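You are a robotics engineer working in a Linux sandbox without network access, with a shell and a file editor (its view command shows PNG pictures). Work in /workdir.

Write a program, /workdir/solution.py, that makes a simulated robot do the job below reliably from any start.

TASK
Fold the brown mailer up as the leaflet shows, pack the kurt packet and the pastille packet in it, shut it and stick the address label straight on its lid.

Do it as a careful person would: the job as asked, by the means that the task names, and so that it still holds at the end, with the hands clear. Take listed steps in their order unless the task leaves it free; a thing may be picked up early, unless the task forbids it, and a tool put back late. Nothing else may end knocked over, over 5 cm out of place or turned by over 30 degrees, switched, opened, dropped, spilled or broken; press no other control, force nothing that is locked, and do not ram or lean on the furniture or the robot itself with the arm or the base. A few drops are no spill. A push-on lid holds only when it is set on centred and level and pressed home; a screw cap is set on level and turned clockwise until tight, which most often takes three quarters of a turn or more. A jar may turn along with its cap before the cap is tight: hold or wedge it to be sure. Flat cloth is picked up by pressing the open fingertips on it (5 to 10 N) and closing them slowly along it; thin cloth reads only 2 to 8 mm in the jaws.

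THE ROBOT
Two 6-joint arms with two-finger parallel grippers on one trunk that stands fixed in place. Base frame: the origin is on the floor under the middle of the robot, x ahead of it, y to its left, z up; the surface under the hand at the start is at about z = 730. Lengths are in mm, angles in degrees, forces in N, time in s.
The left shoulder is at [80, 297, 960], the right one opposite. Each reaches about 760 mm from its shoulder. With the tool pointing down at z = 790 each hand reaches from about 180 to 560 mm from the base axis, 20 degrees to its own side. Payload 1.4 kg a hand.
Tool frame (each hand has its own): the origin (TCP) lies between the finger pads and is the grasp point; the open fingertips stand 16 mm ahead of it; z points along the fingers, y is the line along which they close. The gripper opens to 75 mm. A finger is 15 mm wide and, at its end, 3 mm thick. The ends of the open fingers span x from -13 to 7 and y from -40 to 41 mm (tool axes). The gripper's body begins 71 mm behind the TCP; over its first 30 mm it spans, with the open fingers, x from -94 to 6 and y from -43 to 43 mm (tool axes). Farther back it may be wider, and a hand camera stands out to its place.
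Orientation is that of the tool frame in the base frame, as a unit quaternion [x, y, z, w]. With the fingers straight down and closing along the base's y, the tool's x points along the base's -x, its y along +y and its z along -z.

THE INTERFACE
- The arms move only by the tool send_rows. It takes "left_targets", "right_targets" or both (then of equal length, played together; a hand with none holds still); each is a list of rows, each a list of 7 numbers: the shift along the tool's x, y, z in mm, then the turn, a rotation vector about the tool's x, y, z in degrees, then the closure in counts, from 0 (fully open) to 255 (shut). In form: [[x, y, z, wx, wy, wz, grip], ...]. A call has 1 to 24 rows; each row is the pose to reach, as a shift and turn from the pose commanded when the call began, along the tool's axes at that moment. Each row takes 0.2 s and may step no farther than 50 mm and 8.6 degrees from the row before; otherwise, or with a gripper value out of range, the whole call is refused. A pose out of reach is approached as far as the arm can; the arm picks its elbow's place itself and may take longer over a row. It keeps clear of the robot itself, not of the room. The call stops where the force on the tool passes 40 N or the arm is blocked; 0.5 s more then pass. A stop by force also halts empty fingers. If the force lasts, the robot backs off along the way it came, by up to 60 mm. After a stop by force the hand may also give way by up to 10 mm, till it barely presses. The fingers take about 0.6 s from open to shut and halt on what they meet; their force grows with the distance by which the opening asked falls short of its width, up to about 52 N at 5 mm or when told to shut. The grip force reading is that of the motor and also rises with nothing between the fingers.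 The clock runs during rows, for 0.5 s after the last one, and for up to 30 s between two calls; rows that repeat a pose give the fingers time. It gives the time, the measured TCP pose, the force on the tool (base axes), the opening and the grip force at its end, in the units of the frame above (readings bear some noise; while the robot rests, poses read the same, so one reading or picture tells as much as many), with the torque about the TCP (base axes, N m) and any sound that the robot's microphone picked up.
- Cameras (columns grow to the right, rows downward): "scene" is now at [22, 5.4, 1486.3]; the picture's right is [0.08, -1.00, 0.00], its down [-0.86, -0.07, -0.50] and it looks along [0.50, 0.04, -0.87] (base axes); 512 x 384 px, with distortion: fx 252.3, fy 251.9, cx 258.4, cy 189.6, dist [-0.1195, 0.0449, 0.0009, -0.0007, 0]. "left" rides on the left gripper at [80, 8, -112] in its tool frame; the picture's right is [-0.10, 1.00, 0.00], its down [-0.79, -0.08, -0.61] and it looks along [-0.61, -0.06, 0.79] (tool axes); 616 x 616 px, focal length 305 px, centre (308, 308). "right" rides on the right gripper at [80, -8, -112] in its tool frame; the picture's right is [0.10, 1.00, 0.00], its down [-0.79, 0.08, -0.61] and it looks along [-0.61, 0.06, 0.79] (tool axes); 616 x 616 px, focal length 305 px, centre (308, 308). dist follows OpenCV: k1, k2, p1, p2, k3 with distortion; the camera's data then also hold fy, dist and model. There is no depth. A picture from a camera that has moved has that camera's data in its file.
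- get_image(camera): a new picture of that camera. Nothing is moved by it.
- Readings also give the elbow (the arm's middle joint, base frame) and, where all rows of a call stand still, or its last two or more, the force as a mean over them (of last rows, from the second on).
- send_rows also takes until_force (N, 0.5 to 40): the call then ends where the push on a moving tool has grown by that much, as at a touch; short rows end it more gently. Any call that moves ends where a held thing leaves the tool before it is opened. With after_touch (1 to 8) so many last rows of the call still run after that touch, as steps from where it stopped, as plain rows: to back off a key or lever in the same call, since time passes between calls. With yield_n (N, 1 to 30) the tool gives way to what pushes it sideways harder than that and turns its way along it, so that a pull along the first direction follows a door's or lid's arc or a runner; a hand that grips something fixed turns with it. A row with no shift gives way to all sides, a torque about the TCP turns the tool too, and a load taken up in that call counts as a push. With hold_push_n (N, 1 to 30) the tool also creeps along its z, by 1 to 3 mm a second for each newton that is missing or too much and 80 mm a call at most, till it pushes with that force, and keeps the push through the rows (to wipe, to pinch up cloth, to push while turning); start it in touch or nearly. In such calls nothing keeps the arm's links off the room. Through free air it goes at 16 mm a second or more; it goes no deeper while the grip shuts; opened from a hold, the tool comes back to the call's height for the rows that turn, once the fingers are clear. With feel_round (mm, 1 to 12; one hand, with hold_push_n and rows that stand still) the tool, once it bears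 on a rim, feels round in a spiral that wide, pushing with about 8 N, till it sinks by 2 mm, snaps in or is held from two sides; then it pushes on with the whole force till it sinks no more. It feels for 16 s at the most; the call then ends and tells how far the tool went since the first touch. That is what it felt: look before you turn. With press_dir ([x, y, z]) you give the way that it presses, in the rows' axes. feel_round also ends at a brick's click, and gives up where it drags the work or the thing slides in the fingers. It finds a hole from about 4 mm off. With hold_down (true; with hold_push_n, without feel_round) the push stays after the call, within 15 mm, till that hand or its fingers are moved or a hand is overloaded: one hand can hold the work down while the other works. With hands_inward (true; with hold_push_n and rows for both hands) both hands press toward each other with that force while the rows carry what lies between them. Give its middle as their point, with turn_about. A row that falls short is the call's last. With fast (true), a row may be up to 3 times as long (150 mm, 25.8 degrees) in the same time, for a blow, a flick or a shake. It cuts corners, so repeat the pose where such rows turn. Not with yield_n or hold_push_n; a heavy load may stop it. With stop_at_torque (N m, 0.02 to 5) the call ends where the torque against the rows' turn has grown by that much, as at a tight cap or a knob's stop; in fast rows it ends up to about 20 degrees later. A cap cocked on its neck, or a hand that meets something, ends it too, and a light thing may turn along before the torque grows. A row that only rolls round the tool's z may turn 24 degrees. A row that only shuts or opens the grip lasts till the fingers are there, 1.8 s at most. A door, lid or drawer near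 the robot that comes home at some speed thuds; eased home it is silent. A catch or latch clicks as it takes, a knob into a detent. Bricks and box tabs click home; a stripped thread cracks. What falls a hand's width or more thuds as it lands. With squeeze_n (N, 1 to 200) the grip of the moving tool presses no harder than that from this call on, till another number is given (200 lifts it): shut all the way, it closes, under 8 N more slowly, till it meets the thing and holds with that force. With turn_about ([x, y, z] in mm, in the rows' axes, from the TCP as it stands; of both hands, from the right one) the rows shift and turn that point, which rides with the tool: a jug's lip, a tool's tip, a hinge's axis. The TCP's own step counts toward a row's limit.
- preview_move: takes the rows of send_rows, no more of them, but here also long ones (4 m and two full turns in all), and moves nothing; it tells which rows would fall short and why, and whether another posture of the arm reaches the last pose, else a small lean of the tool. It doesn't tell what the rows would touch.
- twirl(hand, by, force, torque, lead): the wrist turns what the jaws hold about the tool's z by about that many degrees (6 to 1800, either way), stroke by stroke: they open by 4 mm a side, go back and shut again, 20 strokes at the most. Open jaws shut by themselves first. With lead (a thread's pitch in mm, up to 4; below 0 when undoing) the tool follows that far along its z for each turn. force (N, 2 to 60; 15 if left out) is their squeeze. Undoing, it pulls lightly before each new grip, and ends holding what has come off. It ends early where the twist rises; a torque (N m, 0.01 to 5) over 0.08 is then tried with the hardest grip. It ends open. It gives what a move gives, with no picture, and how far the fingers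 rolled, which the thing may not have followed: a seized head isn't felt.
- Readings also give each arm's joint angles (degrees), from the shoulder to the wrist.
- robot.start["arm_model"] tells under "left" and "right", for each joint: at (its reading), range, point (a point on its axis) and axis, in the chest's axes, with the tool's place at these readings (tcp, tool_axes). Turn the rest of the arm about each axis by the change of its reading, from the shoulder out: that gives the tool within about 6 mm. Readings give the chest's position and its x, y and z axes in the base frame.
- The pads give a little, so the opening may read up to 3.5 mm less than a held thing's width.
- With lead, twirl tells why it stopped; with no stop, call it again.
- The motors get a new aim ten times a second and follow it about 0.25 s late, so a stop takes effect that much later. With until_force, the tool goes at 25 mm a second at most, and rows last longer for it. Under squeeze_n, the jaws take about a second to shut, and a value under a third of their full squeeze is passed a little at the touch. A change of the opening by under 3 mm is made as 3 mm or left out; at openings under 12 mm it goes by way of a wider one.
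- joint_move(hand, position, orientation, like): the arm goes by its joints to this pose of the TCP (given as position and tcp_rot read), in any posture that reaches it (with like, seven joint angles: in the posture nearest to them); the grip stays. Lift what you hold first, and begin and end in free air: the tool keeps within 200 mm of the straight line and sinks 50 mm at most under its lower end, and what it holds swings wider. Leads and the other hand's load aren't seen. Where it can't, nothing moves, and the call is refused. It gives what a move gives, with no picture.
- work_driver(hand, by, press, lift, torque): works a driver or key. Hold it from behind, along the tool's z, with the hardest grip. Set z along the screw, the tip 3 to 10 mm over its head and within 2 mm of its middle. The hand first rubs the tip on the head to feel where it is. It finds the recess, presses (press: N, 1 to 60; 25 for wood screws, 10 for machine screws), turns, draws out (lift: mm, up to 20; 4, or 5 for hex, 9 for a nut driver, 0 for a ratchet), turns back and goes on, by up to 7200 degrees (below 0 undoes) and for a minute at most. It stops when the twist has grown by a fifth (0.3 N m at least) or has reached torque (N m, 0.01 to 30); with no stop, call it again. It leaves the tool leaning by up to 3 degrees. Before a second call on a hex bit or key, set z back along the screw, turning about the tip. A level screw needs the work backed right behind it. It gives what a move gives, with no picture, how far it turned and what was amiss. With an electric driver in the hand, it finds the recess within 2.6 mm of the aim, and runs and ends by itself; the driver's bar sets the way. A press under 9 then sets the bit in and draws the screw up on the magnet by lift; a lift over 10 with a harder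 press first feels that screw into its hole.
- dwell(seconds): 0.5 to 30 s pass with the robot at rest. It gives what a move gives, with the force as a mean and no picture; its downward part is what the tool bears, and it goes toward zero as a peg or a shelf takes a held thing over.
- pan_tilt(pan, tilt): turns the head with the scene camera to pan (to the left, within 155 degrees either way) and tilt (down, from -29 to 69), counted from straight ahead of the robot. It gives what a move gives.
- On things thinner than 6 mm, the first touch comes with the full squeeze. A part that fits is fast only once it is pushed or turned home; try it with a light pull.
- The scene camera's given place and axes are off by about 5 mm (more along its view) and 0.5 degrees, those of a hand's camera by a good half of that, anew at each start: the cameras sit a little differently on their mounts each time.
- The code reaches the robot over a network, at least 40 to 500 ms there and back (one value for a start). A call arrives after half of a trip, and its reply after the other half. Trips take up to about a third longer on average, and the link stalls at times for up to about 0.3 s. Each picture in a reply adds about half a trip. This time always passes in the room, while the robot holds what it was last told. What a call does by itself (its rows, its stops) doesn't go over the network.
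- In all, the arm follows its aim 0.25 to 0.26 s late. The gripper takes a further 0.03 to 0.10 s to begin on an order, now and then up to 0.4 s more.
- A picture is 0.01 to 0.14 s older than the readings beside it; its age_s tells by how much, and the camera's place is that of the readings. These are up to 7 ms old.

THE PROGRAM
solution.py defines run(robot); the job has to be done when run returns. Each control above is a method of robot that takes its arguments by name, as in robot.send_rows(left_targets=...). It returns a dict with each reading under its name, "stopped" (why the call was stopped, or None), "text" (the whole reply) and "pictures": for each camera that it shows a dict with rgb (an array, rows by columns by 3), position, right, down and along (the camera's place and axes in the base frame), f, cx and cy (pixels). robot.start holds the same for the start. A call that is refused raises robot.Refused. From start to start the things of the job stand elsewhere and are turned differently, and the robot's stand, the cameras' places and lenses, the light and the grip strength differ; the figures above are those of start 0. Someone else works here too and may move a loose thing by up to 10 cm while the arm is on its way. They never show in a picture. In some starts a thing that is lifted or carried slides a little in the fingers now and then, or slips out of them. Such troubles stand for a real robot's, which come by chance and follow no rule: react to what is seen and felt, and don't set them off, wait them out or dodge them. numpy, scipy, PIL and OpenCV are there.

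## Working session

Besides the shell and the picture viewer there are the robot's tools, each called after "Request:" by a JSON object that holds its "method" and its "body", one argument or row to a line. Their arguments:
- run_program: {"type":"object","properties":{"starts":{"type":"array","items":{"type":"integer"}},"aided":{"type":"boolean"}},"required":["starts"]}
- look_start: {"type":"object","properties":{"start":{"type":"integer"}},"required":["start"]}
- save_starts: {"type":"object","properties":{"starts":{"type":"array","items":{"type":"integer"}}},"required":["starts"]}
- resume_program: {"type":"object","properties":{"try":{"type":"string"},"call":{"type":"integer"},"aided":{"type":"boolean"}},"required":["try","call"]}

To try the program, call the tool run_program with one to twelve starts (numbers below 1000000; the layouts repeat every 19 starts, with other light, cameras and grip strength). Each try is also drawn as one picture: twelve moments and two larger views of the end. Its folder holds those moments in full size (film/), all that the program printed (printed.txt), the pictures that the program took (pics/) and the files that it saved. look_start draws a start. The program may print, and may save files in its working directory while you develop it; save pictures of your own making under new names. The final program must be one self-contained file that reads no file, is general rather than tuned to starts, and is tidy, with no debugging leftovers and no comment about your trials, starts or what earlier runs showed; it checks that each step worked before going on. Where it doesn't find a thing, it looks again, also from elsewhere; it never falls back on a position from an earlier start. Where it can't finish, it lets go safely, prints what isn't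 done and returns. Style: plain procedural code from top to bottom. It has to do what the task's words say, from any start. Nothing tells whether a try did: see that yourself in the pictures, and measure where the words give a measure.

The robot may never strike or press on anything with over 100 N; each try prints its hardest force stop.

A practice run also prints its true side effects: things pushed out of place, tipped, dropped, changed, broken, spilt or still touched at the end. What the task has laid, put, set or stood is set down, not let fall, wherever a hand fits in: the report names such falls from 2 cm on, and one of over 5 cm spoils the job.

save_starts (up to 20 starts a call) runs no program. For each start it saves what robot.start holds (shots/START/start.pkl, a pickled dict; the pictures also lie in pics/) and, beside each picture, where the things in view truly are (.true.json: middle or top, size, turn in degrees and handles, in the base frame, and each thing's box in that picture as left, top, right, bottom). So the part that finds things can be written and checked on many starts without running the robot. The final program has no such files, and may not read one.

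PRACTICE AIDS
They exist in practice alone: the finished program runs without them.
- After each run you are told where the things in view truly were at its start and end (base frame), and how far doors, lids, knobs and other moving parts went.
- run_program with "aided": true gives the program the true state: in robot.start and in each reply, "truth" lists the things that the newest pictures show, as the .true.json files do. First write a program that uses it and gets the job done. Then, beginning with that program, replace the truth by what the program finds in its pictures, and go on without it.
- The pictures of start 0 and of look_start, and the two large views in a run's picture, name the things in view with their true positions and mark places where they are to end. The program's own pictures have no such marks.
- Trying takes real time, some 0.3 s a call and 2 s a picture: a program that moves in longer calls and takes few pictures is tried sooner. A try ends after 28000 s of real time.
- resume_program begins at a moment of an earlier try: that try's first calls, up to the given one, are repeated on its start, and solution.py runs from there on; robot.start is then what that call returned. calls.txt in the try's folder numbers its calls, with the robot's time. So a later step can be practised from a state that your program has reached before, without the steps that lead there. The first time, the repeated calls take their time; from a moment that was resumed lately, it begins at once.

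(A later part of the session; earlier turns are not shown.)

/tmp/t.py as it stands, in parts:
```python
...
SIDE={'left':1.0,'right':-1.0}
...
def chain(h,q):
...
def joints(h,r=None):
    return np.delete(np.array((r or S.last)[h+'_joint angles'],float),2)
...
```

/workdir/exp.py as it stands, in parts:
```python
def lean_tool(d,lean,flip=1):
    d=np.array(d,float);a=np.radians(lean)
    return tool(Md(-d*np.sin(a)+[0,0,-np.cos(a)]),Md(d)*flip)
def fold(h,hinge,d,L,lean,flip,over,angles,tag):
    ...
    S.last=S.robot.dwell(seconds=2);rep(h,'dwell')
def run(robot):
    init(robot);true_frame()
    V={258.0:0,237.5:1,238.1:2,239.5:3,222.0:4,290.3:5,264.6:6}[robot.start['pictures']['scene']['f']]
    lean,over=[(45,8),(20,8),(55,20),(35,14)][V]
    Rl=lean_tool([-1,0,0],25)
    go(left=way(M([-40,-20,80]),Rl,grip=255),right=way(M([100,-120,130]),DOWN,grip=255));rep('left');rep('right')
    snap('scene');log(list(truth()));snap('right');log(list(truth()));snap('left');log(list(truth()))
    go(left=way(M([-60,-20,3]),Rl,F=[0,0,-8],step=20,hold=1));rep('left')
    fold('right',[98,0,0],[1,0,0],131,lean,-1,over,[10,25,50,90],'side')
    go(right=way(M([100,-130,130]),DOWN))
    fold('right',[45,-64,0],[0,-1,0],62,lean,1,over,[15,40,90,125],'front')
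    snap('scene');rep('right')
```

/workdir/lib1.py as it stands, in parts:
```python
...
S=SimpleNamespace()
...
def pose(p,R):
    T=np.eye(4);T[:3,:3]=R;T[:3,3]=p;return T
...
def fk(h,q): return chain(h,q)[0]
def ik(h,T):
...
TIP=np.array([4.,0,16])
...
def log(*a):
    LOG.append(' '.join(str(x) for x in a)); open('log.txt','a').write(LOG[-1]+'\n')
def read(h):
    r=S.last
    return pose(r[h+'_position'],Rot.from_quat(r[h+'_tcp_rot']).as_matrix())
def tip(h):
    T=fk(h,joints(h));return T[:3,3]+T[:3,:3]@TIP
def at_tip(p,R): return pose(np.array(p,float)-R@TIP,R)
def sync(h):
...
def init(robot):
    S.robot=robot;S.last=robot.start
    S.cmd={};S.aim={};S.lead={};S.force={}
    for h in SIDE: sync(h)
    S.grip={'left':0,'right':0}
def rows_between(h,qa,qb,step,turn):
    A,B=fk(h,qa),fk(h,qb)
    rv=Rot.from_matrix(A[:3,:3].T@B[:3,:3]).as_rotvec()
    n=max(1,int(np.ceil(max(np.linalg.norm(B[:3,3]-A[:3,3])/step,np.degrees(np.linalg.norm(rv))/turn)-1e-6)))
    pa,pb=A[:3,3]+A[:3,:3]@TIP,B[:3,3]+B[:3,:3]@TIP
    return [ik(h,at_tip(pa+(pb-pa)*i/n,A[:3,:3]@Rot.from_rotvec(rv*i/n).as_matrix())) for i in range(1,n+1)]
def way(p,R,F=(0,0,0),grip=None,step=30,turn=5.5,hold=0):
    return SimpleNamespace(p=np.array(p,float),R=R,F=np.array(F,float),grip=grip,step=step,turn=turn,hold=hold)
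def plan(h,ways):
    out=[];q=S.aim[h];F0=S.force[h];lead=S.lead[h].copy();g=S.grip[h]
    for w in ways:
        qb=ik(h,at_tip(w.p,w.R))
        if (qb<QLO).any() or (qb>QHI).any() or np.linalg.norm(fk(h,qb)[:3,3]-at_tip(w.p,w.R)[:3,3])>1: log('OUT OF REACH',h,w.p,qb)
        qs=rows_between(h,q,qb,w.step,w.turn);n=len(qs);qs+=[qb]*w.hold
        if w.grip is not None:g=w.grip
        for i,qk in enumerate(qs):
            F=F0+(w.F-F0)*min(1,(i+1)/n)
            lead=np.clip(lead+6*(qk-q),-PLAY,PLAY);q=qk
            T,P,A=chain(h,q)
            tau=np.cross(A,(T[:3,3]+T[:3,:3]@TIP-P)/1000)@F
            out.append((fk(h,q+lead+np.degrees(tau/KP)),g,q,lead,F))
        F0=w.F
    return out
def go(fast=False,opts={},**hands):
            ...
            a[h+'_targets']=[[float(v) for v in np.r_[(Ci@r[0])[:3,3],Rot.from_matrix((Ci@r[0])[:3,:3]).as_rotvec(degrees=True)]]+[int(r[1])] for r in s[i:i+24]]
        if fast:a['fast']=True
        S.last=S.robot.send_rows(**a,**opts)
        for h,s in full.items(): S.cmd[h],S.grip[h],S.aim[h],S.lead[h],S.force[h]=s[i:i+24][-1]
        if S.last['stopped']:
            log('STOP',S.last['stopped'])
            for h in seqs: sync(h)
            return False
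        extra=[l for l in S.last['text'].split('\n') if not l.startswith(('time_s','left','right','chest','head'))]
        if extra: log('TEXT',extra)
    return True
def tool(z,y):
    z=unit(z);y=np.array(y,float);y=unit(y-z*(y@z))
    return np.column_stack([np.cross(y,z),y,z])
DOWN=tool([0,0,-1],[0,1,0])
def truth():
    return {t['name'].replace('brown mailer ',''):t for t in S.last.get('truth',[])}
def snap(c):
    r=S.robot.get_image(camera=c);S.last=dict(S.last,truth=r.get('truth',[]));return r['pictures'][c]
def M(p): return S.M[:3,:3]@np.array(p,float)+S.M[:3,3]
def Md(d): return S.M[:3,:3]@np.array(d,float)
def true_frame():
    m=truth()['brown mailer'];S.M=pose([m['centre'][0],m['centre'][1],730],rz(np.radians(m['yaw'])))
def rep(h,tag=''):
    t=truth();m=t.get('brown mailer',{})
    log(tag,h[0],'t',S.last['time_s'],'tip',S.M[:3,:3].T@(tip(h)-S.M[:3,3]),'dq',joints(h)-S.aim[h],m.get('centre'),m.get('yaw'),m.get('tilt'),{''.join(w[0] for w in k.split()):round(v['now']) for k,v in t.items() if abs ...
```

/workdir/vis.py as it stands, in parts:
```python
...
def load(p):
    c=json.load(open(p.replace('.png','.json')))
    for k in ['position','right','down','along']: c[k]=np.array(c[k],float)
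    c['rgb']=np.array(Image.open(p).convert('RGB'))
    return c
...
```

View /workdir/runs/007_start10/film.png

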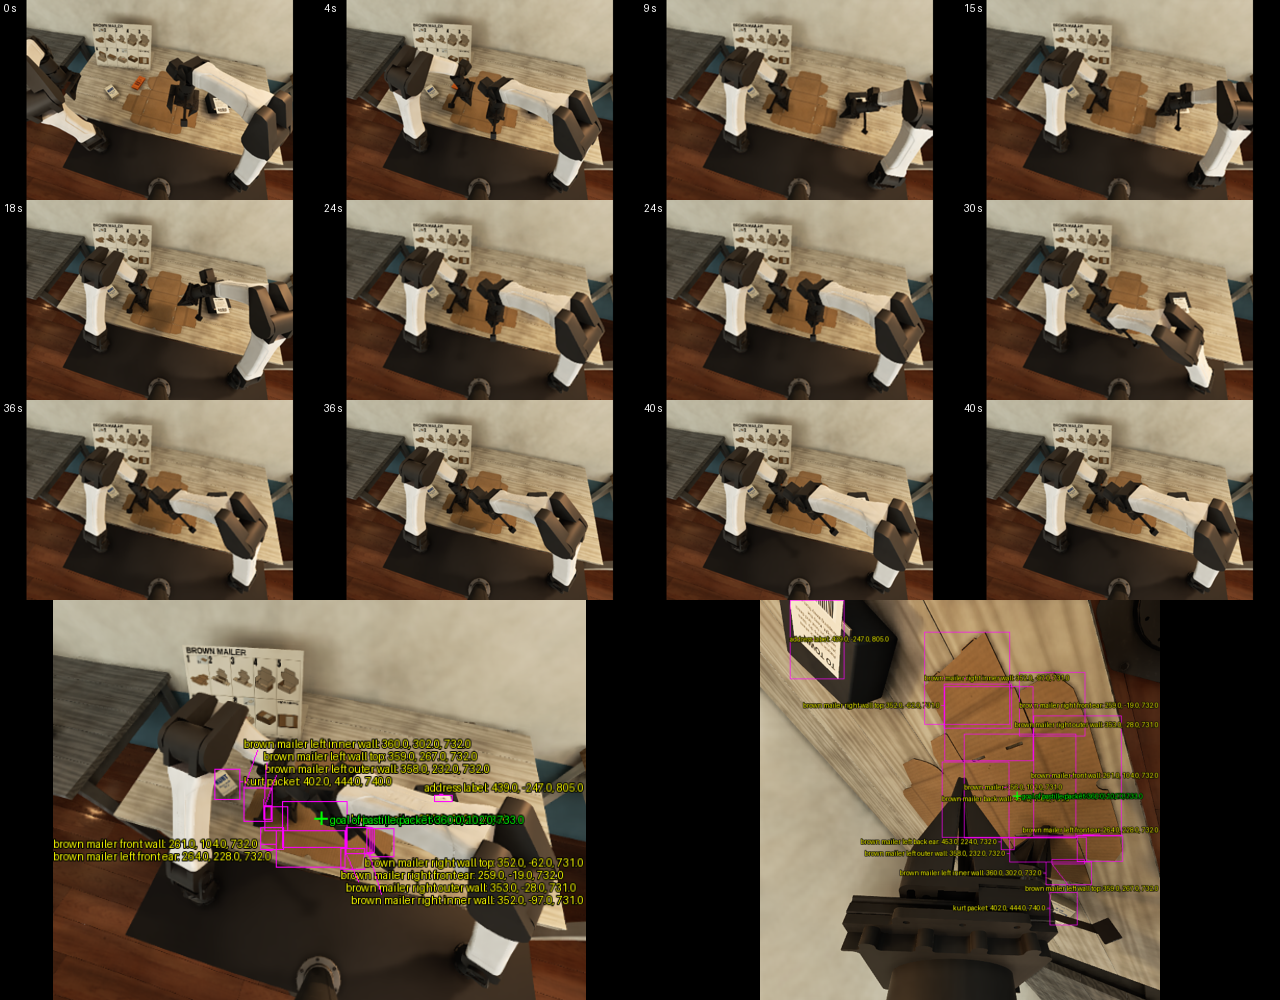

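```bash
cd /workdir && python3 - <<'EOF'
s=open('lib1.py').read()
s=s.replace("'chest','head'))]","'chest','head','stops so'))]")
s+='''
import os,re
def start_no():
    m=re.search(r'start(\\d+)',os.getcwd())
    return int(m.group(1)) if m else None
'''
open('lib1.py','w').write(s)
s=open('exp.py').read()
s=s[:s.index('def run')]+'''def run(robot):
    init(robot);true_frame();log(os.getcwd())
    V=start_no()//19 if start_no() is not None else int(robot.start['pictures']['scene']['f']*10)%3
    lean,over=[(45,8),(20,8),(55,20)][V];log('variant',lean,over)
    Rl=lean_tool([-1,0,0],25)
    go(left=way(M([-40,-20,80]),Rl,grip=255),right=way(M([200,0,130]),DOWN,grip=255))
    go(left=way(M([-60,0,3]),Rl,F=[0,0,-8],step=20,hold=1));rep('left')
    fold('right',[98,0,0],[1,0,0],131,lean,-1,over,[10,25,50,90],'side')
    go(left=way(M([-60,0,60]),Rl),right=way(M([120,-40,130]),DOWN))
    go(left=way(M([-30,55,3]),Rl,F=[0,0,-4],step=20,hold=1));rep('left')
    go(left=way(M([-30,55,3])+[110,0,0],Rl,F=[1,0,-4],step=15,hold=1));rep('left','dragged')
    go(left=way(M([-30,55,60])+[110,0,0],Rl));true_frame()
    go(left=[way(M([-75,-30,40]),Rl),way(M([-75,-30,3]),Rl,F=[0,0,-8],step=20,hold=1)]);rep('left')
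    fold('right',[45,-64,0],[0,-1,0],62,min(lean,40),1,over,[15,40,90,125],'front')
    snap('scene');rep('right')
'''
open('exp.py','w').write(s)
EOF
cat lib1.py exp.py > solution.py
```

```text
(no output)
```

Request:
{"method": "run_program", "body": {
  "starts": [4,23,42],
  "aided": true
}}

```text
start 4: the program ran to its end; ended at 50 s after 30 calls; force stops 1, the hardest at 40 N; side effects: none; picture: runs/008_start4/film.png
truly, at the start (base frame, mm): brown mailer middle [339.0, 92.0, 731.0], turned -81.0 degrees; kurt packet middle [417.0, 338.0, 740.0], turned -174.0 degrees; brown mailer inside top [343.0, 93.0, 733.0], turned -81.0 degrees; pastille packet middle [569.0, 345.0, 739.0], turned -27.0 degrees; address label middle [384.0, -403.0, 805.0], turned -77.0 degrees; brown mailer right front ear middle [265.0, -44.0, 731.0], turned to -0.0 degrees (shut 90.0, open 0.0); brown mailer left back ear middle [413.0, 229.0, 731.0], turned to 0.0 degrees (shut 90.0, open 0.0); brown mailer left inner wall middle [308.0, 289.0, 731.0], turned to 0.0 degrees (shut 90.0, open 0.0); brown mailer left wall top middle [313.0, 255.0, 731.0], turned to 0.0 degrees (shut 90.0, open 0.0); brown mailer left outer wall middle [319.0, 221.0, 731.0], turned to 0.0 degrees (shut 90.0, open 0.0); brown mailer right outer wall middle [359.0, -36.0, 731.0], turned to 0.0 degrees (shut 90.0, open 0.0); brown mailer front wall middle [245.0, 78.0, 731.0], turned to 0.0 degrees (shut 90.0, open 0.0); brown mailer right wall top middle [365.0, -70.0, 731.0], turned to 0.0 degrees (shut 90.0, open 0.0); brown mailer right inner wall middle [370.0, -104.0, 731.0], turned to 0.0 degrees (shut 90.0, open 0.0); brown mailer left lid wing middle [510.0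, 231.0, 731.0], turned to 0.0 degrees (shut 90.0, open 0.0); brown mailer left front ear middle [227.0, 200.0, 731.0], turned to -0.0 degrees (shut 90.0, open 0.0)
truly, at the end (base frame, mm): brown mailer middle [359.0, 93.0, 732.0], turned -83.0 degrees; kurt packet middle [417.0, 338.0, 740.0], turned -174.0 degrees; brown mailer inside top [362.0, 93.0, 733.0], turned -83.0 degrees; pastille packet middle [569.0, 345.0, 739.0], turned -27.0 degrees; brown mailer left front ear middle [250.0, 204.0, 732.0], turned to 0.0 degrees (shut 90.0, open 0.0); brown mailer left outer wall middle [342.0, 222.0, 732.0], turned to 0.0 degrees (shut 90.0, open 0.0); brown mailer left wall top middle [338.0, 257.0, 732.0], turned to 0.0 degrees (shut 90.0, open 0.0); brown mailer front wall middle [264.0, 81.0, 732.0], turned to 0.0 degrees (shut 90.0, open 0.0); brown mailer left inner wall middle [334.0, 291.0, 732.0], turned to 0.0 degrees (shut 90.0, open 0.0); brown mailer left back ear middle [437.0, 227.0, 732.0], turned to 0.0 degrees (shut 90.0, open 0.0); brown mailer right front ear middle [280.0, -41.0, 732.0], turned to 0.0 degrees (shut 90.0, open 0.0); brown mailer back wall middle [453.0, 105.0, 732.0], turned to -0.0 degrees (shut 90.0, open 0.0); brown mailer right outer wall middle [375.0, -36.0, 732.0], turned to -0.0 degrees (shut 90.0, open 0.0); brown mailer right wall top middle [379.0, -71.0, 732.0], turned to 0.0 degrees (shut 90.0, open 0.0); brown mailer right inner wall middle [383.0, -105.0, 732.0], turned to 0.0 degrees (shut 90.0, open 0.0); brown mailer right back ear middle [467.0, -18.0, 732.0], turned to 0.1 degrees (shut 90.0, open 0.0)
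truly, parts that move: brown mailer right front ear turns from 90 (shut) to 0 (open) degrees: -0 at the start, -0 to -0 on the way, 0 at the end; brown mailer left back ear turns from 90 (shut) to 0 (open) degrees: 0 at the start, 0 to 0 on the way, 0 at the end; brown mailer left inner wall turns from 90 (shut) to 0 (open) degrees: 0 at the start, 0 to 0 on the way, 0 at the end; brown mailer left wall top turns from 90 (shut) to 0 (open) degrees: 0 at the start, 0 to 0 on the way, 0 at the end; brown mailer left outer wall turns from 90 (shut) to 0 (open) degrees: 0 at the start, 0 to 0 on the way, 0 at the end; brown mailer right outer wall turns from 90 (shut) to 0 (open) degrees: 0 at the start, 0 to 0 on the way, -0 at the end; brown mailer front wall turns from 90 (shut) to 0 (open) degrees: 0 at the start, 0 to 0 on the way, 0 at the end; brown mailer right wall top turns from 90 (shut) to 0 (open) degrees: 0 at the start, 0 to 0 on the way, 0 at the end

start 23: the program ran to its end; ended at 46 s after 30 calls; force stops 2, the hardest at 40 N; side effects: none; picture: runs/008_start23/film.png
truly, at the start (base frame, mm): brown mailer middle [339.0, 92.0, 731.0], turned -81.0 degrees; kurt packet middle [417.0, 338.0, 740.0], turned -174.0 degrees; brown mailer inside top [343.0, 93.0, 733.0], turned -81.0 degrees; pastille packet middle [569.0, 345.0, 739.0], turned -27.0 degrees; address label middle [384.0, -403.0, 805.0], turned -77.0 degrees; brown mailer right front ear middle [265.0, -44.0, 731.0], turned to -0.0 degrees (shut 90.0, open 0.0); brown mailer right outer wall middle [359.0, -36.0, 731.0], turned to 0.0 degrees (shut 90.0, open 0.0); brown mailer left outer wall middle [319.0, 221.0, 731.0], turned to 0.0 degrees (shut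 90.0, open 0.0); brown mailer right wall top middle [365.0, -70.0, 731.0], turned to 0.0 degrees (shut 90.0, open 0.0); brown mailer left wall top middle [313.0, 255.0, 731.0], turned to 0.0 degrees (shut 90.0, open 0.0); brown mailer left inner wall middle [308.0, 289.0, 731.0], turned to 0.0 degrees (shut 90.0, open 0.0); brown mailer right inner wall middle [370.0, -104.0, 731.0], turned to 0.0 degrees (shut 90.0, open 0.0); brown mailer front wall middle [245.0, 78.0, 731.0], turned to 0.0 degrees (shut 90.0, open 0.0); brown mailer left back ear middle [413.0, 229.0, 731.0], turned to 0.0 degrees (shut 90.0, open 0.0); brown mailer left front ear middle [227.0, 200.0, 731.0], turned to -0.0 degrees (shut 90.0, open 0.0); brown mailer right back ear middle [451.0, -15.0, 731.0], turned to 0.0 degrees (shut 90.0, open 0.0)
truly, at the end (base frame, mm): brown mailer middle [399.0, 72.0, 732.0], turned -79.0 degrees; kurt packet middle [432.0, 339.0, 740.0], turned -160.0 degrees; brown mailer inside top [403.0, 73.0, 733.0], turned -79.0 degrees; pastille packet middle [569.0, 345.0, 739.0], turned -27.0 degrees; brown mailer left outer wall middle [375.0, 200.0, 732.0], turned to 0.3 degrees (shut 90.0, open 0.0); brown mailer left front ear middle [283.0, 176.0, 732.0], turned to 0.1 degrees (shut 90.0, open 0.0); brown mailer left wall top middle [368.0, 234.0, 732.0], turned to 0.3 degrees (shut 90.0, open 0.0); brown mailer front wall middle [305.0, 54.0, 732.0], turned to 0.1 degrees (shut 90.0, open 0.0); brown mailer left inner wall middle [362.0, 268.0, 732.0], turned to 0.3 degrees (shut 90.0, open 0.0); brown mailer left back ear middle [468.0, 211.0, 732.0], turned to 0.1 degrees (shut 90.0, open 0.0); brown mailer right front ear middle [329.0, -67.0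, 732.0], turned to -0.0 degrees (shut 90.0, open 0.0); brown mailer back wall middle [493.0, 90.0, 732.0], turned to -0.0 degrees (shut 90.0, open 0.0); brown mailer right outer wall middle [423.0, -56.0, 732.0], turned to 0.0 degrees (shut 90.0, open 0.0); brown mailer right wall top middle [429.0, -90.0, 732.0], turned to 0.4 degrees (shut 90.0, open 0.0); brown mailer right inner wall middle [436.0, -124.0, 732.0], turned to 0.5 degrees (shut 90.0, open 0.0); brown mailer left lid wing middle [566.0, 216.0, 732.0], turned to 0.1 degrees (shut 90.0, open 0.0)
truly, parts that move: brown mailer right front ear turns from 90 (shut) to 0 (open) degrees: -0 at the start, -0 to -0 on the way, -0 at the end; brown mailer right outer wall turns from 90 (shut) to 0 (open) degrees: 0 at the start, 0 to 0 on the way, 0 at the end; brown mailer left outer wall turns from 90 (shut) to 0 (open) degrees: 0 at the start, 0 to 0.3 on the way, 0.3 at the end; brown mailer right wall top turns from 90 (shut) to 0 (open) degrees: 0 at the start, 0 to 1 on the way, 0.4 at the end; brown mailer left wall top turns from 90 (shut) to 0 (open) degrees: 0 at the start, 0 to 0.3 on the way, 0.3 at the end; brown mailer left inner wall turns from 90 (shut) to 0 (open) degrees: 0 at the start, 0 to 0.3 on the way, 0.3 at the end; brown mailer right inner wall turns from 90 (shut) to 0 (open) degrees: 0 at the start, 0 to 1.2 on the way, 0.5 at the end; brown mailer front wall turns from 90 (shut) to 0 (open) degrees: 0 at the start, 0 to 0.1 on the way, 0.1 at the end

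start 42: the program ran to its end; ended at 47 s after 30 calls; force stops 1, the hardest at 40 N; side effects: none; picture: runs/008_start42/film.png
truly, at the start (base frame, mm): brown mailer middle [339.0, 93.0, 731.0], turned -81.0 degrees; kurt packet middle [417.0, 338.0, 740.0], turned -174.0 degrees; brown mailer inside top [343.0, 93.0, 733.0], turned -81.0 degrees; pastille packet middle [569.0, 345.0, 739.0], turned -27.0 degrees; address label middle [384.0, -403.0, 805.0], turned -77.0 degrees; brown mailer left wall top middle [313.0, 255.0, 731.0], turned to 0.0 degrees (shut 90.0, open 0.0); brown mailer right front ear middle [265.0, -44.0, 731.0], turned to -0.0 degrees (shut 90.0, open 0.0); brown mailer left outer wall middle [319.0, 221.0, 731.0], turned to 0.0 degrees (shut 90.0, open 0.0); brown mailer left inner wall middle [308.0, 289.0, 731.0], turned to 0.0 degrees (shut 90.0, open 0.0); brown mailer left front ear middle [227.0, 200.0, 731.0], turned to -0.0 degrees (shut 90.0, open 0.0); brown mailer right outer wall middle [359.0, -36.0, 731.0], turned to 0.0 degrees (shut 90.0, open 0.0); brown mailer left back ear middle [413.0, 229.0, 731.0], turned to 0.0 degrees (shut 90.0, open 0.0); brown mailer right wall top middle [365.0, -70.0, 731.0], turned to 0.0 degrees (shut 90.0, open 0.0); brown mailer front wall middle [245.0, 78.0, 731.0], turned to 0.0 degrees (shut 90.0, open 0.0); brown mailer right inner wall middle [370.0, -104.0, 731.0], turned to 0.0 degrees (shut 90.0, open 0.0); brown mailer right back ear middle [451.0, -15.0, 731.0], turned to 0.0 degrees (shut 90.0, open 0.0)
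truly, at the end (base frame, mm): brown mailer middle [397.0, 75.0, 731.0], turned -79.0 degrees; kurt packet middle [432.0, 340.0, 740.0], turned -161.0 degrees; brown mailer inside top [401.0, 75.0, 733.0], turned -79.0 degrees; pastille packet middle [569.0, 345.0, 739.0], turned -27.0 degrees; brown mailer left outer wall middle [373.0, 203.0, 732.0], turned to 0.3 degrees (shut 90.0, open 0.0); brown mailer left front ear middle [281.0, 179.0, 732.0], turned to 0.0 degrees (shut 90.0, open 0.0); brown mailer left wall top middle [367.0, 237.0, 732.0], turned to 0.5 degrees (shut 90.0, open 0.0); brown mailer front wall middle [303.0, 57.0, 732.0], turned to 0.0 degrees (shut 90.0, open 0.0); brown mailer left inner wall middle [360.0, 271.0, 733.0], turned to 0.4 degrees (shut 90.0, open 0.0); brown mailer left back ear middle [467.0, 213.0, 732.0], turned to 0.1 degrees (shut 90.0, open 0.0); brown mailer back wall middle [491.0, 92.0, 732.0], turned to 0.0 degrees (shut 90.0, open 0.0); brown mailer right front ear middle [327.0, -64.0, 732.0], turned to 0.2 degrees (shut 90.0, open 0.0); brown mailer right outer wall middle [420.0, -53.0, 732.0], turned to 0.0 degrees (shut 90.0, open 0.0); brown mailer right wall top middle [427.0, -87.0, 732.0], turned to -0.0 degrees (shut 90.0, open 0.0); brown mailer left lid wing middle [564.0, 218.0, 732.0], turned to 0.1 degrees (shut 90.0, open 0.0); brown mailer right inner wall middle [433.0, -121.0, 732.0], turned to 0.0 degrees (shut 90.0, open 0.0)
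truly, parts that move: brown mailer left wall top turns from 90 (shut) to 0 (open) degrees: 0 at the start, 0 to 0.5 on the way, 0.5 at the end; brown mailer right front ear turns from 90 (shut) to 0 (open) degrees: -0 at the start, -0 to 0.2 on the way, 0.2 at the end; brown mailer left outer wall turns from 90 (shut) to 0 (open) degrees: 0 at the start, 0 to 0.3 on the way, 0.3 at the end; brown mailer left inner wall turns from 90 (shut) to 0 (open) degrees: 0 at the start, 0 to 0.4 on the way, 0.4 at the end; brown mailer left front ear turns from 90 (shut) to 0 (open) degrees: -0 at the start, -0 to -0 on the way, 0 at the end; brown mailer right outer wall turns from 90 (shut) to 0 (open) degrees: 0 at the start, 0 to 0.1 on the way, 0 at the end; brown mailer left back ear turns from 90 (shut) to 0 (open) degrees: 0 at the start, 0 to 0.1 on the way, 0.1 at the end; brown mailer right wall top turns from 90 (shut) to 0 (open) degrees: 0 at the start, 0 to 0 on the way, -0 at the end
```

```bash
cd /workdir; for d in $(ls -dt runs/* | head -3); do echo == $d; cat $d/log.txt | cut -c1-200; done
```

```text
== runs/008_start4
/workdir/runs/008_start4
variant 45 8
 l t 4.0 tip [-67.4 -15.9   2.1] dq [-0.3 -0.   0.9  2.6 -0.3 -0.5] [339.0, 92.0, 731.0] -81.0 0 {}
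side down r t 7.4 tip [246.4  -1.6  -4.5] dq [-0.4  0.3  0.2 -0.2  1.2 -1.1] [339.0, 92.0, 731.0] -81.0 0 {}
STOP stopped in row 5 (right hand): the force on the tool passed its limit at 40 N (the readings are from after the stop); the commanded pose is now the measured one
side in r t 9.0 tip [229.6  -1.5  -2. ] dq [0. 0. 0. 0. 0. 0.] [339.0, 92.0, 731.0] -81.0 0 {}
side arc 10 r t 10.5 tip [219.2  -2.6  20.3] dq [ 0.1  0.4 -0.2  0.6  0.2 -0.2] [339.0, 92.0, 731.0] -81.0 0 {}
side arc 25 r t 11.8 tip [210.   -4.1  49.8] dq [ 0.   0.6 -0.1  0.8  0.2 -0.6] [339.0, 92.0, 731.0] -81.0 0 {}
side arc 50 r t 13.6 tip [177.7  -2.4  90.8] dq [ 0.3  0.8 -0.8  1.3  1.  -0.3] [339.0, 92.0, 731.0] -81.0 0 {}
side arc 90 r t 15.5 tip [ 99.8  -2.2 116.3] dq [ 0.3  0.7  0.1  0.2  1.1 -0.9] [339.0, 92.0, 731.0] -81.0 0 {}
pic r t 15.5 tip [ 99.8  -2.2 116.3] dq [ 0.3  0.7  0.1  0.2  1.1 -0.9] [339.0, 92.0, 731.0] -81.0 0 {}
side off r t 17.4 tip [124.4   1.2 102.2] dq [-0.5  0.6  0.2 -0.1  1.3 -0.9] [339.0, 92.0, 731.0] -81.0 0 {}
dwell r t 20.1 tip [124.2   1.  102.4] dq [-0.5  0.6  0.2 -0.1  1.1 -1.2] [339.0, 92.0, 731.0] -81.0 0 {}
 l t 24.5 tip [-31.5  33.9   7.7] dq [-0.1 -0.8  1.6  2.7 -2.3  1.3] [339.0, 92.0, 731.0] -81.0 0 {}
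dragged l t 27.0 tip [-13.8 145.8   3.9] dq [-0.4 -0.5  2.2  1.4 -2.8  0.4] [359.0, 93.0, 732.0] -83.0 0 {}
 l t 31.1 tip [-82.2 -58.7   6.4] dq [-0.6 -0.7  1.9  4.4 -1.5  0. ] [359.0, 93.0, 732.0] -83.0 0 {}
front down r t 35.0 tip [  65.3 -116.5   55.4] dq [-8.  -8.  -7.4 20.2 -5.1 14.9] [359.0, 93.0, 732.0] -83.0 0 {}
front in r t 36.8 tip [ 67.8 -94.3  54.5] dq [-8.1 -8.1 -6.9 19.2 -4.4 14.9] [359.0, 93.0, 732.0] -83.0 0 {}
front arc 15 r t 38.4 tip [ 75.8 -92.2  66.8] dq [-8.5 -7.5 -7.  19.8 -4.4 13.9] [359.0, 93.0, 732.0] -83.0 0 {}
front arc 40 r t 40.1 tip [ 85.9 -80.8  85.3] dq [-9.  -6.9 -7.  19.9 -4.  13.7] [359.0, 93.0, 732.0] -83.0 0 {}
front arc 90 r t 42.5 tip [100.  -39.8 101.5] dq [-9.3 -7.1 -4.9 17.4 -2.7 13.6] [359.0, 93.0, 732.0] -83.0 0 {}
front arc 125 r t 44.4 tip [109.4 -12.4  94.3] dq [-9.4 -8.9 -2.3 16.3 -2.6 13.4] [359.0, 93.0, 732.0] -83.0 0 {}
pic r t 44.4 tip [109.4 -12.4  94.3] dq [-9.4 -8.9 -2.3 16.3 -2.6 13.4] [359.0, 93.0, 732.0] -83.0 0 {}
front off r t 46.4 tip [ 96.4 -58.6 159.7] dq [-9.4 -5.5 -7.7 18.  -3.1 13.1] [359.0, 93.0, 732.0] -83.0 0 {}
dwell r t 49.1 tip [102.  -62.2 160. ] dq [-9.4 -5.5 -7.8 19.8 -3.  13.8] [359.0, 93.0, 732.0] -83.0 0 {}
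 r t 49.1 tip [102.  -62.2 160. ] dq [-9.4 -5.5 -7.8 19.8 -3.  13.8] [359.0, 93.0, 732.0] -83.0 0 {}
== runs/008_start42
/workdir/runs/008_start42
variant 55 20
 l t 3.6 tip [-67.5 -16.1   1.9] dq [-0.3  0.1  0.7  3.  -0.1 -0.6] [339.0, 93.0, 731.0] -81.0 0 {}
side down r t 7.2 tip [246.3   0.1  -4.5] dq [-0.4  0.2  0.1 -0.5  1.2 -1. ] [339.0, 92.0, 731.0] -81.0 0 {}
side in r t 9.4 tip [224.5   0.7  -4.9] dq [-2.   0.2  0.3  0.3  1.6 -1.1] [339.0, 93.0, 731.0] -81.0 0 {}
side arc 10 r t 10.6 tip [205.4  -3.8  18. ] dq [ 0.4  0.1  0.4 -0.1  0.5  0.6] [339.0, 93.0, 731.0] -81.0 0 {}
side arc 25 r t 11.8 tip [199.   -3.7  45.4] dq [0.  0.2 0.4 0.2 0.4 0.3] [339.0, 93.0, 731.0] -81.0 0 {}
side arc 50 r t 13.2 tip [169.6  -1.1  82.6] dq [ 0.1  0.5 -0.1  0.2  0.2 -0.5] [339.0, 93.0, 731.0] -81.0 0 {}
side arc 90 r t 15.0 tip [ 98.   -3.6 107.7] dq [ 0.2  0.5  0.1  0.4 -0.  -0.4] [339.0, 93.0, 731.0] -81.0 0 {}
pic r t 15.0 tip [ 98.   -3.6 107.7] dq [ 0.2  0.5  0.1  0.4 -0.  -0.4] [339.0, 93.0, 731.0] -81.0 0 {}
side off r t 16.1 tip [120.3   1.8 105.4] dq [-0.3  0.5  0.3 -0.9  0.5  0.9] [339.0, 93.0, 731.0] -81.0 0 {}
dwell r t 18.7 tip [121.5  -1.1 105.4] dq [-0.4  0.5  0.3  0.1  0.2 -0.2] [339.0, 93.0, 731.0] -81.0 0 {}
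 l t 23.3 tip [-35.3  47.1   2.3] dq [-0.1 -0.2  0.4  1.8  0.5 -0.1] [342.0, 91.0, 731.0] -81.0 0 {}
dragged l t 25.7 tip [-13.  152.2   2.7] dq [ 0.   0.   0.6  1.5 -1.3 -0.3] [397.0, 75.0, 732.0] -80.0 0 {}
STOP stopped in row 8 (left hand): the force on the tool passed its limit at 40 N (the readings are from after the stop); the commanded pose is now the measured one
 l t 29.1 tip [-81.8 -40.5   5. ] dq [0. 0. 0. 0. 0. 0.] [397.0, 76.0, 731.0] -80.0 0 {}
front down r t 33.8 tip [  48.8 -137.6   48.7] dq [-1.5 -9.2 -2.3 13.2 -1.5  6.4] [397.0, 75.0, 731.0] -79.0 0 {}
front in r t 36.0 tip [  54.8 -100.7   54. ] dq [ -2.1 -10.   -0.9  11.5  -0.4   5.3] [397.0, 75.0, 731.0] -79.0 0 {}
front arc 15 r t 37.3 tip [ 53.1 -98.6  64.1] dq [-2.  -9.1 -2.2 12.2 -0.4  5.1] [397.0, 75.0, 731.0] -79.0 0 {}
front arc 40 r t 38.7 tip [ 56.8 -89.9  80.7] dq [-2.1 -8.8 -2.3 12.   0.1  5.1] [397.0, 75.0, 731.0] -79.0 0 {}
front arc 90 r t 40.9 tip [ 65.7 -60.2  95.5] dq [-2.5 -8.9 -1.5 11.7  0.2  4.8] [397.0, 75.0, 731.0] -79.0 0 {}
front arc 125 r t 42.7 tip [ 63.8 -34.1  91.3] dq [-2.4 -9.2 -0.9 10.2  0.5  4.8] [397.0, 75.0, 731.0] -79.0 0 {}
pic r t 42.7 tip [ 63.8 -34.1  91.3] dq [-2.4 -9.2 -0.9 10.2  0.5  4.8] [397.0, 75.0, 731.0] -79.0 0 {}
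front off r t 44.2 tip [ 64.5 -83.4 158.5] dq [-1.9 -7.1 -3.1 11.   0.4  5. ] [397.0, 75.0, 731.0] -79.0 0 {}
dwell r t 46.8 tip [ 69.1 -86.5 157.9] dq [-1.9 -7.2 -3.1 12.5  0.5  5.5] [397.0, 75.0, 731.0] -79.0 0 {}
 r t 46.8 tip [ 69.1 -86.5 157.9] dq [-1.9 -7.2 -3.1 12.5  0.5  5.5] [397.0, 75.0, 731.0] -79.0 0 {}
== runs/008_start23
/workdir/runs/008_start23
variant 20 8
 l t 3.6 tip [-69.  -16.5   2.3] dq [-0.5 -0.   0.8  3.1 -0.3 -0.9] [339.0, 92.0, 731.0] -81.0 0 {}
side down r t 5.9 tip [245.4  -5.9  -3.2] dq [-0.4  0.3  0.7  0.   0.4 -0.6] [339.0, 92.0, 731.0] -81.0 0 {}
side in r t 7.5 tip [230.7  -2.   -3.1] dq [-0.4  0.3  0.   0.6  2.2 -0.7] [339.0, 93.0, 731.0] -81.0 0 {}
side arc 10 r t 8.8 tip [221.5   0.4  22.2] dq [ 0.2 -0.2  0.1  0.1  1.1  0.1] [339.0, 93.0, 731.0] -81.0 0 {'riw': 1}
side arc 25 r t 10.0 tip [210.1  -0.1  50.5] dq [ 0.2  0.1  0.3 -0.5  0.6  0.4] [339.0, 92.0, 731.0] -81.0 0 {'riw': 1}
side arc 50 r t 11.5 tip [176.2  -0.8  92.4] dq [ 0.3  0.6 -0.3  0.1  0.3  0.1] [339.0, 92.0, 731.0] -81.0 0 {'riw': 1}
side arc 90 r t 13.4 tip [ 98.   -3.1 122.5] dq [ 0.3 -0.3  0.8 -0.3  0.2 -0. ] [339.0, 92.0, 731.0] -81.0 0 {'riw': 1}
pic r t 13.4 tip [ 98.   -3.1 122.5] dq [ 0.3 -0.3  0.8 -0.3  0.2 -0. ] [339.0, 92.0, 731.0] -81.0 0 {'riw': 1}
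side off r t 14.7 tip [119.   -2.2 108.3] dq [0.  0.1 0.2 0.2 0.3 0.5] [339.0, 92.0, 731.0] -81.0 0 {'riw': 1}
dwell r t 17.3 tip [118.8   0.5 108.7] dq [-0.2  0.   0.3 -0.5 -0.1 -0.3] [339.0, 92.0, 731.0] -81.0 0 {'riw': 1}
 l t 20.8 tip [-36.   46.4   2.4] dq [-0.2 -0.   0.1  2.3  0.3 -0.2] [343.0, 90.0, 731.0] -81.0 0 {}
dragged l t 23.2 tip [-11.  151.6   2.7] dq [ 0.2  0.3  0.2  1.9 -1.5 -0.2] [399.0, 72.0, 732.0] -79.0 0 {}
STOP stopped in row 8 (left hand): the force on the tool passed its limit at 40 N (the readings are from after the stop); the commanded pose is now the measured one
 l t 26.8 tip [-83.1 -43.4   4.4] dq [0. 0. 0. 0. 0. 0.] [399.0, 72.0, 732.0] -79.0 0 {}
STOP stopped in row 23 (right hand): the force on the tool passed its limit at 40 N (the readings are from after the stop); the commanded pose is now the measured one
front down r t 32.0 tip [  52.  -144.5    6.2] dq [0. 0. 0. 0. 0. 0.] [399.0, 72.0, 732.0] -79.0 0 {}
front in r t 34.0 tip [  51.8 -143.9    4.9] dq [ 1.4 -1.4  0.3  6.  -2.4  1.5] [399.0, 72.0, 732.0] -79.0 0 {}
front arc 15 r t 35.5 tip [  50.6 -127.6    8.1] dq [-0.4  0.5 -0.1  2.5 -2.9 -0. ] [399.0, 72.0, 732.0] -79.0 0 {}
front arc 40 r t 36.9 tip [  46.3 -113.5   28.1] dq [-0.3  0.7 -0.1  1.1 -2.7 -0. ] [399.0, 72.0, 732.0] -79.0 0 {}
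front arc 90 r t 39.1 tip [ 47.2 -68.6  50.4] dq [-0.4  0.4 -0.1  1.  -1.6 -0. ] [399.0, 72.0, 732.0] -79.0 0 {}
front arc 125 r t 41.0 tip [ 47.6 -39.1  41.2] dq [-0.2  0.4 -0.3  1.7 -1.2  0.2] [399.0, 72.0, 732.0] -79.0 0 {}
pic r t 41.0 tip [ 47.6 -39.1  41.2] dq [-0.2  0.4 -0.3  1.7 -1.2  0.2] [399.0, 72.0, 732.0] -79.0 0 {}
front off r t 42.6 tip [ 43.7 -83.4 110.8] dq [-0.3  0.2 -0.9  0.8 -0.9 -0.2] [399.0, 72.0, 732.0] -79.0 0 {}
dwell r t 45.3 tip [ 47.9 -86.7 108.9] dq [-0.3  0.2 -0.5  1.4 -0.7  0.4] [399.0, 72.0, 732.0] -79.0 0 {}
 r t 45.3 tip [ 47.9 -86.7 108.9] dq [-0.3  0.2 -0.5  1.4 -0.7  0.4] [399.0, 72.0, 732.0] -79.0 0 {}
```

```bash
cd /workdir && ls runs/008_start42/pics/*.png | tr '\n' ' '; python3 - <<'EOF'
from PIL import Image
import glob
W=Image.new('RGB',(1500,500))
for i,s in enumerate([4,23,42]):
    f=sorted(glob.glob(f'runs/008_start{s}/pics/*_right.png'))[1]
    W.paste(Image.open(f).rotate(180).crop((240,270,390,420)).resize((500,500),Image.LANCZOS),(i*500,0))
W.save('v/a.png')
EOF
cat lib1.py > /tmp/t.py; cat >> /tmp/t.py <<'EOF'
np.set_printoptions(precision=2)
for s in [0,12]:
    L=pickle.load(open(f'runs/005_start{s}/log.pkl','rb'))
    for h in SIDE:
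      for mode in ('full','pos'):
        X=[];Y=[]
        for q,r in L:
            qm=joints(h,r);T,P,A=chain(h,qm)
            J=np.vstack([np.cross(A,(T[:3,3]-P)/1000).T,A.T])
            B=-np.linalg.inv(J.T)[:3] if mode=='full' else -np.linalg.pinv(J[:3].T)
            X.append(B*np.radians(q[h]-qm));Y.append(r[h+'_ft_force'])
        X=np.vstack(X);Y=np.hstack(Y);k=np.linalg.lstsq(X,Y,rcond=None)[0]
        print(s,h,mode,k,np.std(Y-X@k),np.std(Y))
EOF
python3 /tmp/t.py
```

```text
runs/008_start42/pics/000_left.png runs/008_start42/pics/000_right.png runs/008_start42/pics/000_scene.png runs/008_start42/pics/006_right.png runs/008_start42/pics/012_scene.png runs/008_start42/pics/013_right.png runs/008_start42/pics/026_right.png runs/008_start42/pics/032_scene.png runs/008_start42/pics/033_right.png runs/008_start42/pics/036_scene.png 0 left full [44.66 46.12 41.79  4.52 -6.65  2.43] 1.0313264728671196 2.942952976556408
0 left pos [ 56.1   36.11 106.06  -1.19   8.47  27.69] 1.7707364828893029 2.942952976556408
0 right full [37.92 44.78 42.32  1.    6.77  5.45] 1.0496816105101554 2.962751981782403
0 right pos [ 50.62  36.58 131.53   2.34   6.73 -48.33] 1.6250248487332766 2.962751981782403
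12 left full [44.97 42.67 41.14  3.16 -2.15  2.49] 1.0400845405178996 2.9275627943616436
12 left pos [ 53.29  32.45 115.31  12.01   3.56  34.95] 1.7071551166988448 2.9275627943616436
12 right full [35.64 44.83 51.06 -0.4  12.57 -0.39] 1.050668553311085 2.7578327135708696
12 right pos [ 49.41  35.69 156.73  -6.49  11.7  -54.56] 1.3999990043489425 2.7578327135708696
```

View /workdir/v/a.png

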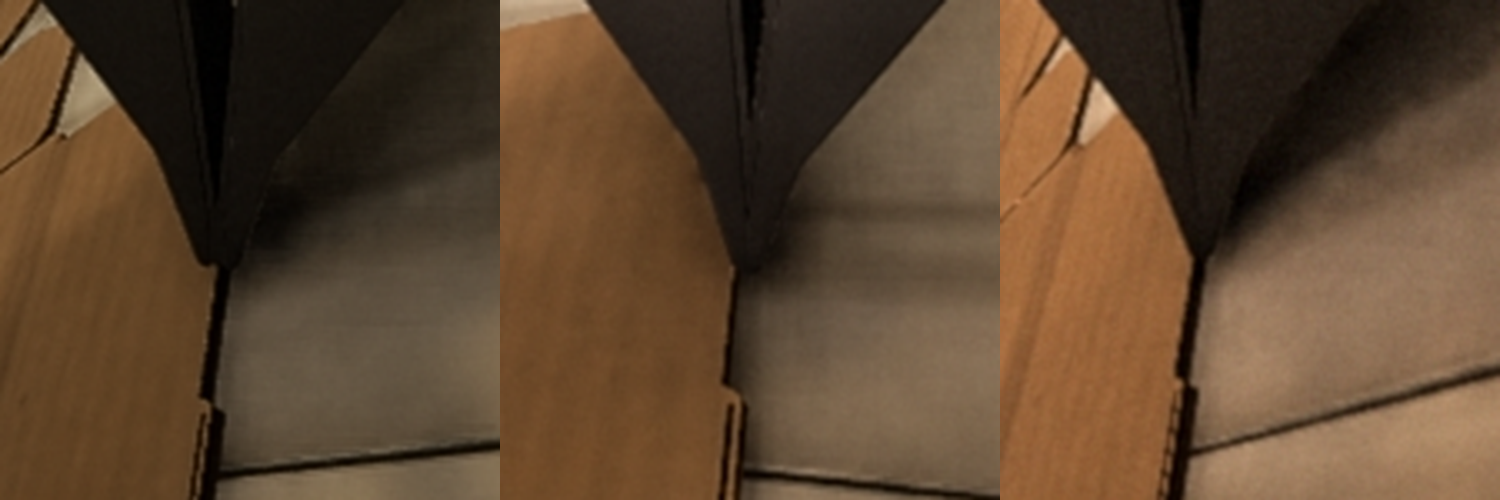

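```bash
cd /workdir && python3 - <<'EOF'
s=open('lib1.py').read()
s=s.replace("T=fk(h,joints(h));return T[:3,3]+T[:3,:3]@TIP","T=fk(h,joints(h));return T[:3,3]+T[:3,:3]@S.pt[h]")
s=s.replace("def at_tip(p,R): return pose(np.array(p,float)-R@TIP,R)","def at_tip(h,p,R): return pose(np.array(p,float)-R@S.pt[h],R)")
s=s.replace("at_tip(pa","at_tip(h,pa").replace("at_tip(w.p","at_tip(h,w.p").replace("@TIP","@S.pt[h]")
s=s.replace("S.cmd={};","S.pt={h:TIP for h in SIDE};S.cmd={};")
s=s.replace("if not l.startswith(('time_s','left','right','chest','head','stops so'))","if not l.startswith(('time_s','left_','right_','chest','head','stops so','left joints allow','right joints allow'))")
s=s.replace("joints(h)-S.aim[h],","joints(h)-S.aim[h],'F',S.M[:3,:3].T@S.last[h+'_ft_force'],")
open('lib1.py','w').write(s)
EOF
cat > exp.py <<'EOF'
def lean_tool(h,d,lean,p):
    d=np.array(d,float);a=np.radians(lean)
    Rs=[tool(Md(-d*np.sin(a)+[0,0,-np.cos(a)]),Md(d)*f) for f in(1,-1)]
    k=int(abs(ik(h,pose(p,Rs[1]))[5])<abs(ik(h,pose(p,Rs[0]))[5]))
    return Rs[k],(1,-1)[k]
def angle(names):
    t=truth();return sum(t[n]['now'] for n in names if n in t)
def trial(h,hinge,d,L,lean,fn,names,angles):
    log('TRIAL',lean,fn)
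    hinge=np.array(hinge,float);d=np.array(d,float);up=np.array([0,0,1.])
    R,f=lean_tool(h,d,lean,M(hinge+d*L));S.pt[h]=np.array([4,37.5*f,16])
    go(**{h:[way(M(hinge+d*(L+10)+up*40),R,grip=0),way(M(hinge+d*(L+10)+up*10),R,step=15),way(M(hinge+d*(L+10)+up*-6),R,step=5,hold=1)]});rep(h,'down')
    z=tip(h)[2]-730
    go(**{h:[way(M(hinge+d*(L-6)+up*(z-1)),R,step=4,hold=1)]});rep(h,'in')
    snap(h)
    p=S.M[:3,:3].T@(tip(h)-S.M[:3,3]);L2=(p-hinge)@d
    def arc(a): a=np.radians(a);return M(hinge+(L2-3)*(d*np.cos(a)+up*np.sin(a))+up*z),Md(-fn*(d*np.cos(a)+up*np.sin(a)))
    go(**{h:[way(arc(0)[0],R,F=arc(0)[1],hold=1)]});rep(h,'press')
    for dz in (5,15):
        p,F=arc(np.degrees(dz/L));go(**{h:[way(p,R,F=F,step=2.5)]});rep(h,'lift %d'%dz)
        if dz==5: snap(h)
    if angle(names)<3:
        go(**{h:way(M(hinge+d*(L+10)+up*40),R)});return False
    a0=np.degrees(15/L)
    for a1 in angles:
        go(**{h:[way(arc(a)[0],R,F=arc(a)[1]*0.3) for a in np.linspace(a0,a1,int((a1-a0)/7)+2)[1:]]});rep(h,'arc %d'%a1);a0=a1
    snap('scene');snap(h);rep(h,'pic')
    go(**{h:[way(M(hinge+d*60+up*130),R)]});rep(h,'off')
    S.last=S.robot.dwell(seconds=3);rep(h,'dwell');snap(h)
    return True
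def run(robot):
    init(robot);true_frame()
    if start_no()%19==4: h,o,hinge,d,L,names,angles,pin='right','left',[98,0,0],[1,0,0],129.3+2,['right outer wall','right inner wall','right wall top'],[25,50,90],[-40,0]
    else: h,o,hinge,d,L,names,angles,pin='left','right',[30,-64,0],[0,-1,0],62.3,['front wall'],[40,90,125],[0,55]
    Ro,_=lean_tool(o,-np.array(d),25,M(pin+[0]))
    go(**{o:way(M(pin+[60]),Ro,grip=255),h:way(M(np.array(hinge)+np.array(d)*(L+20)+[0,0,120]),DOWN)})
    go(**{o:[way(M(pin+[15]),Ro),way(M(pin+[-3]),Ro,step=5)]});rep(o,'touch')
    go(**{o:way(M(pin+[-3]),Ro,F=[0,0,-8],hold=1)});rep(o,'pin')
    for lean,fn in [(25,2),(10,3),(40,3)]:
        if trial(h,hinge,d,L,lean,fn,names,angles): break
EOF
cat lib1.py exp.py > solution.py
```

```text
(no output)
```

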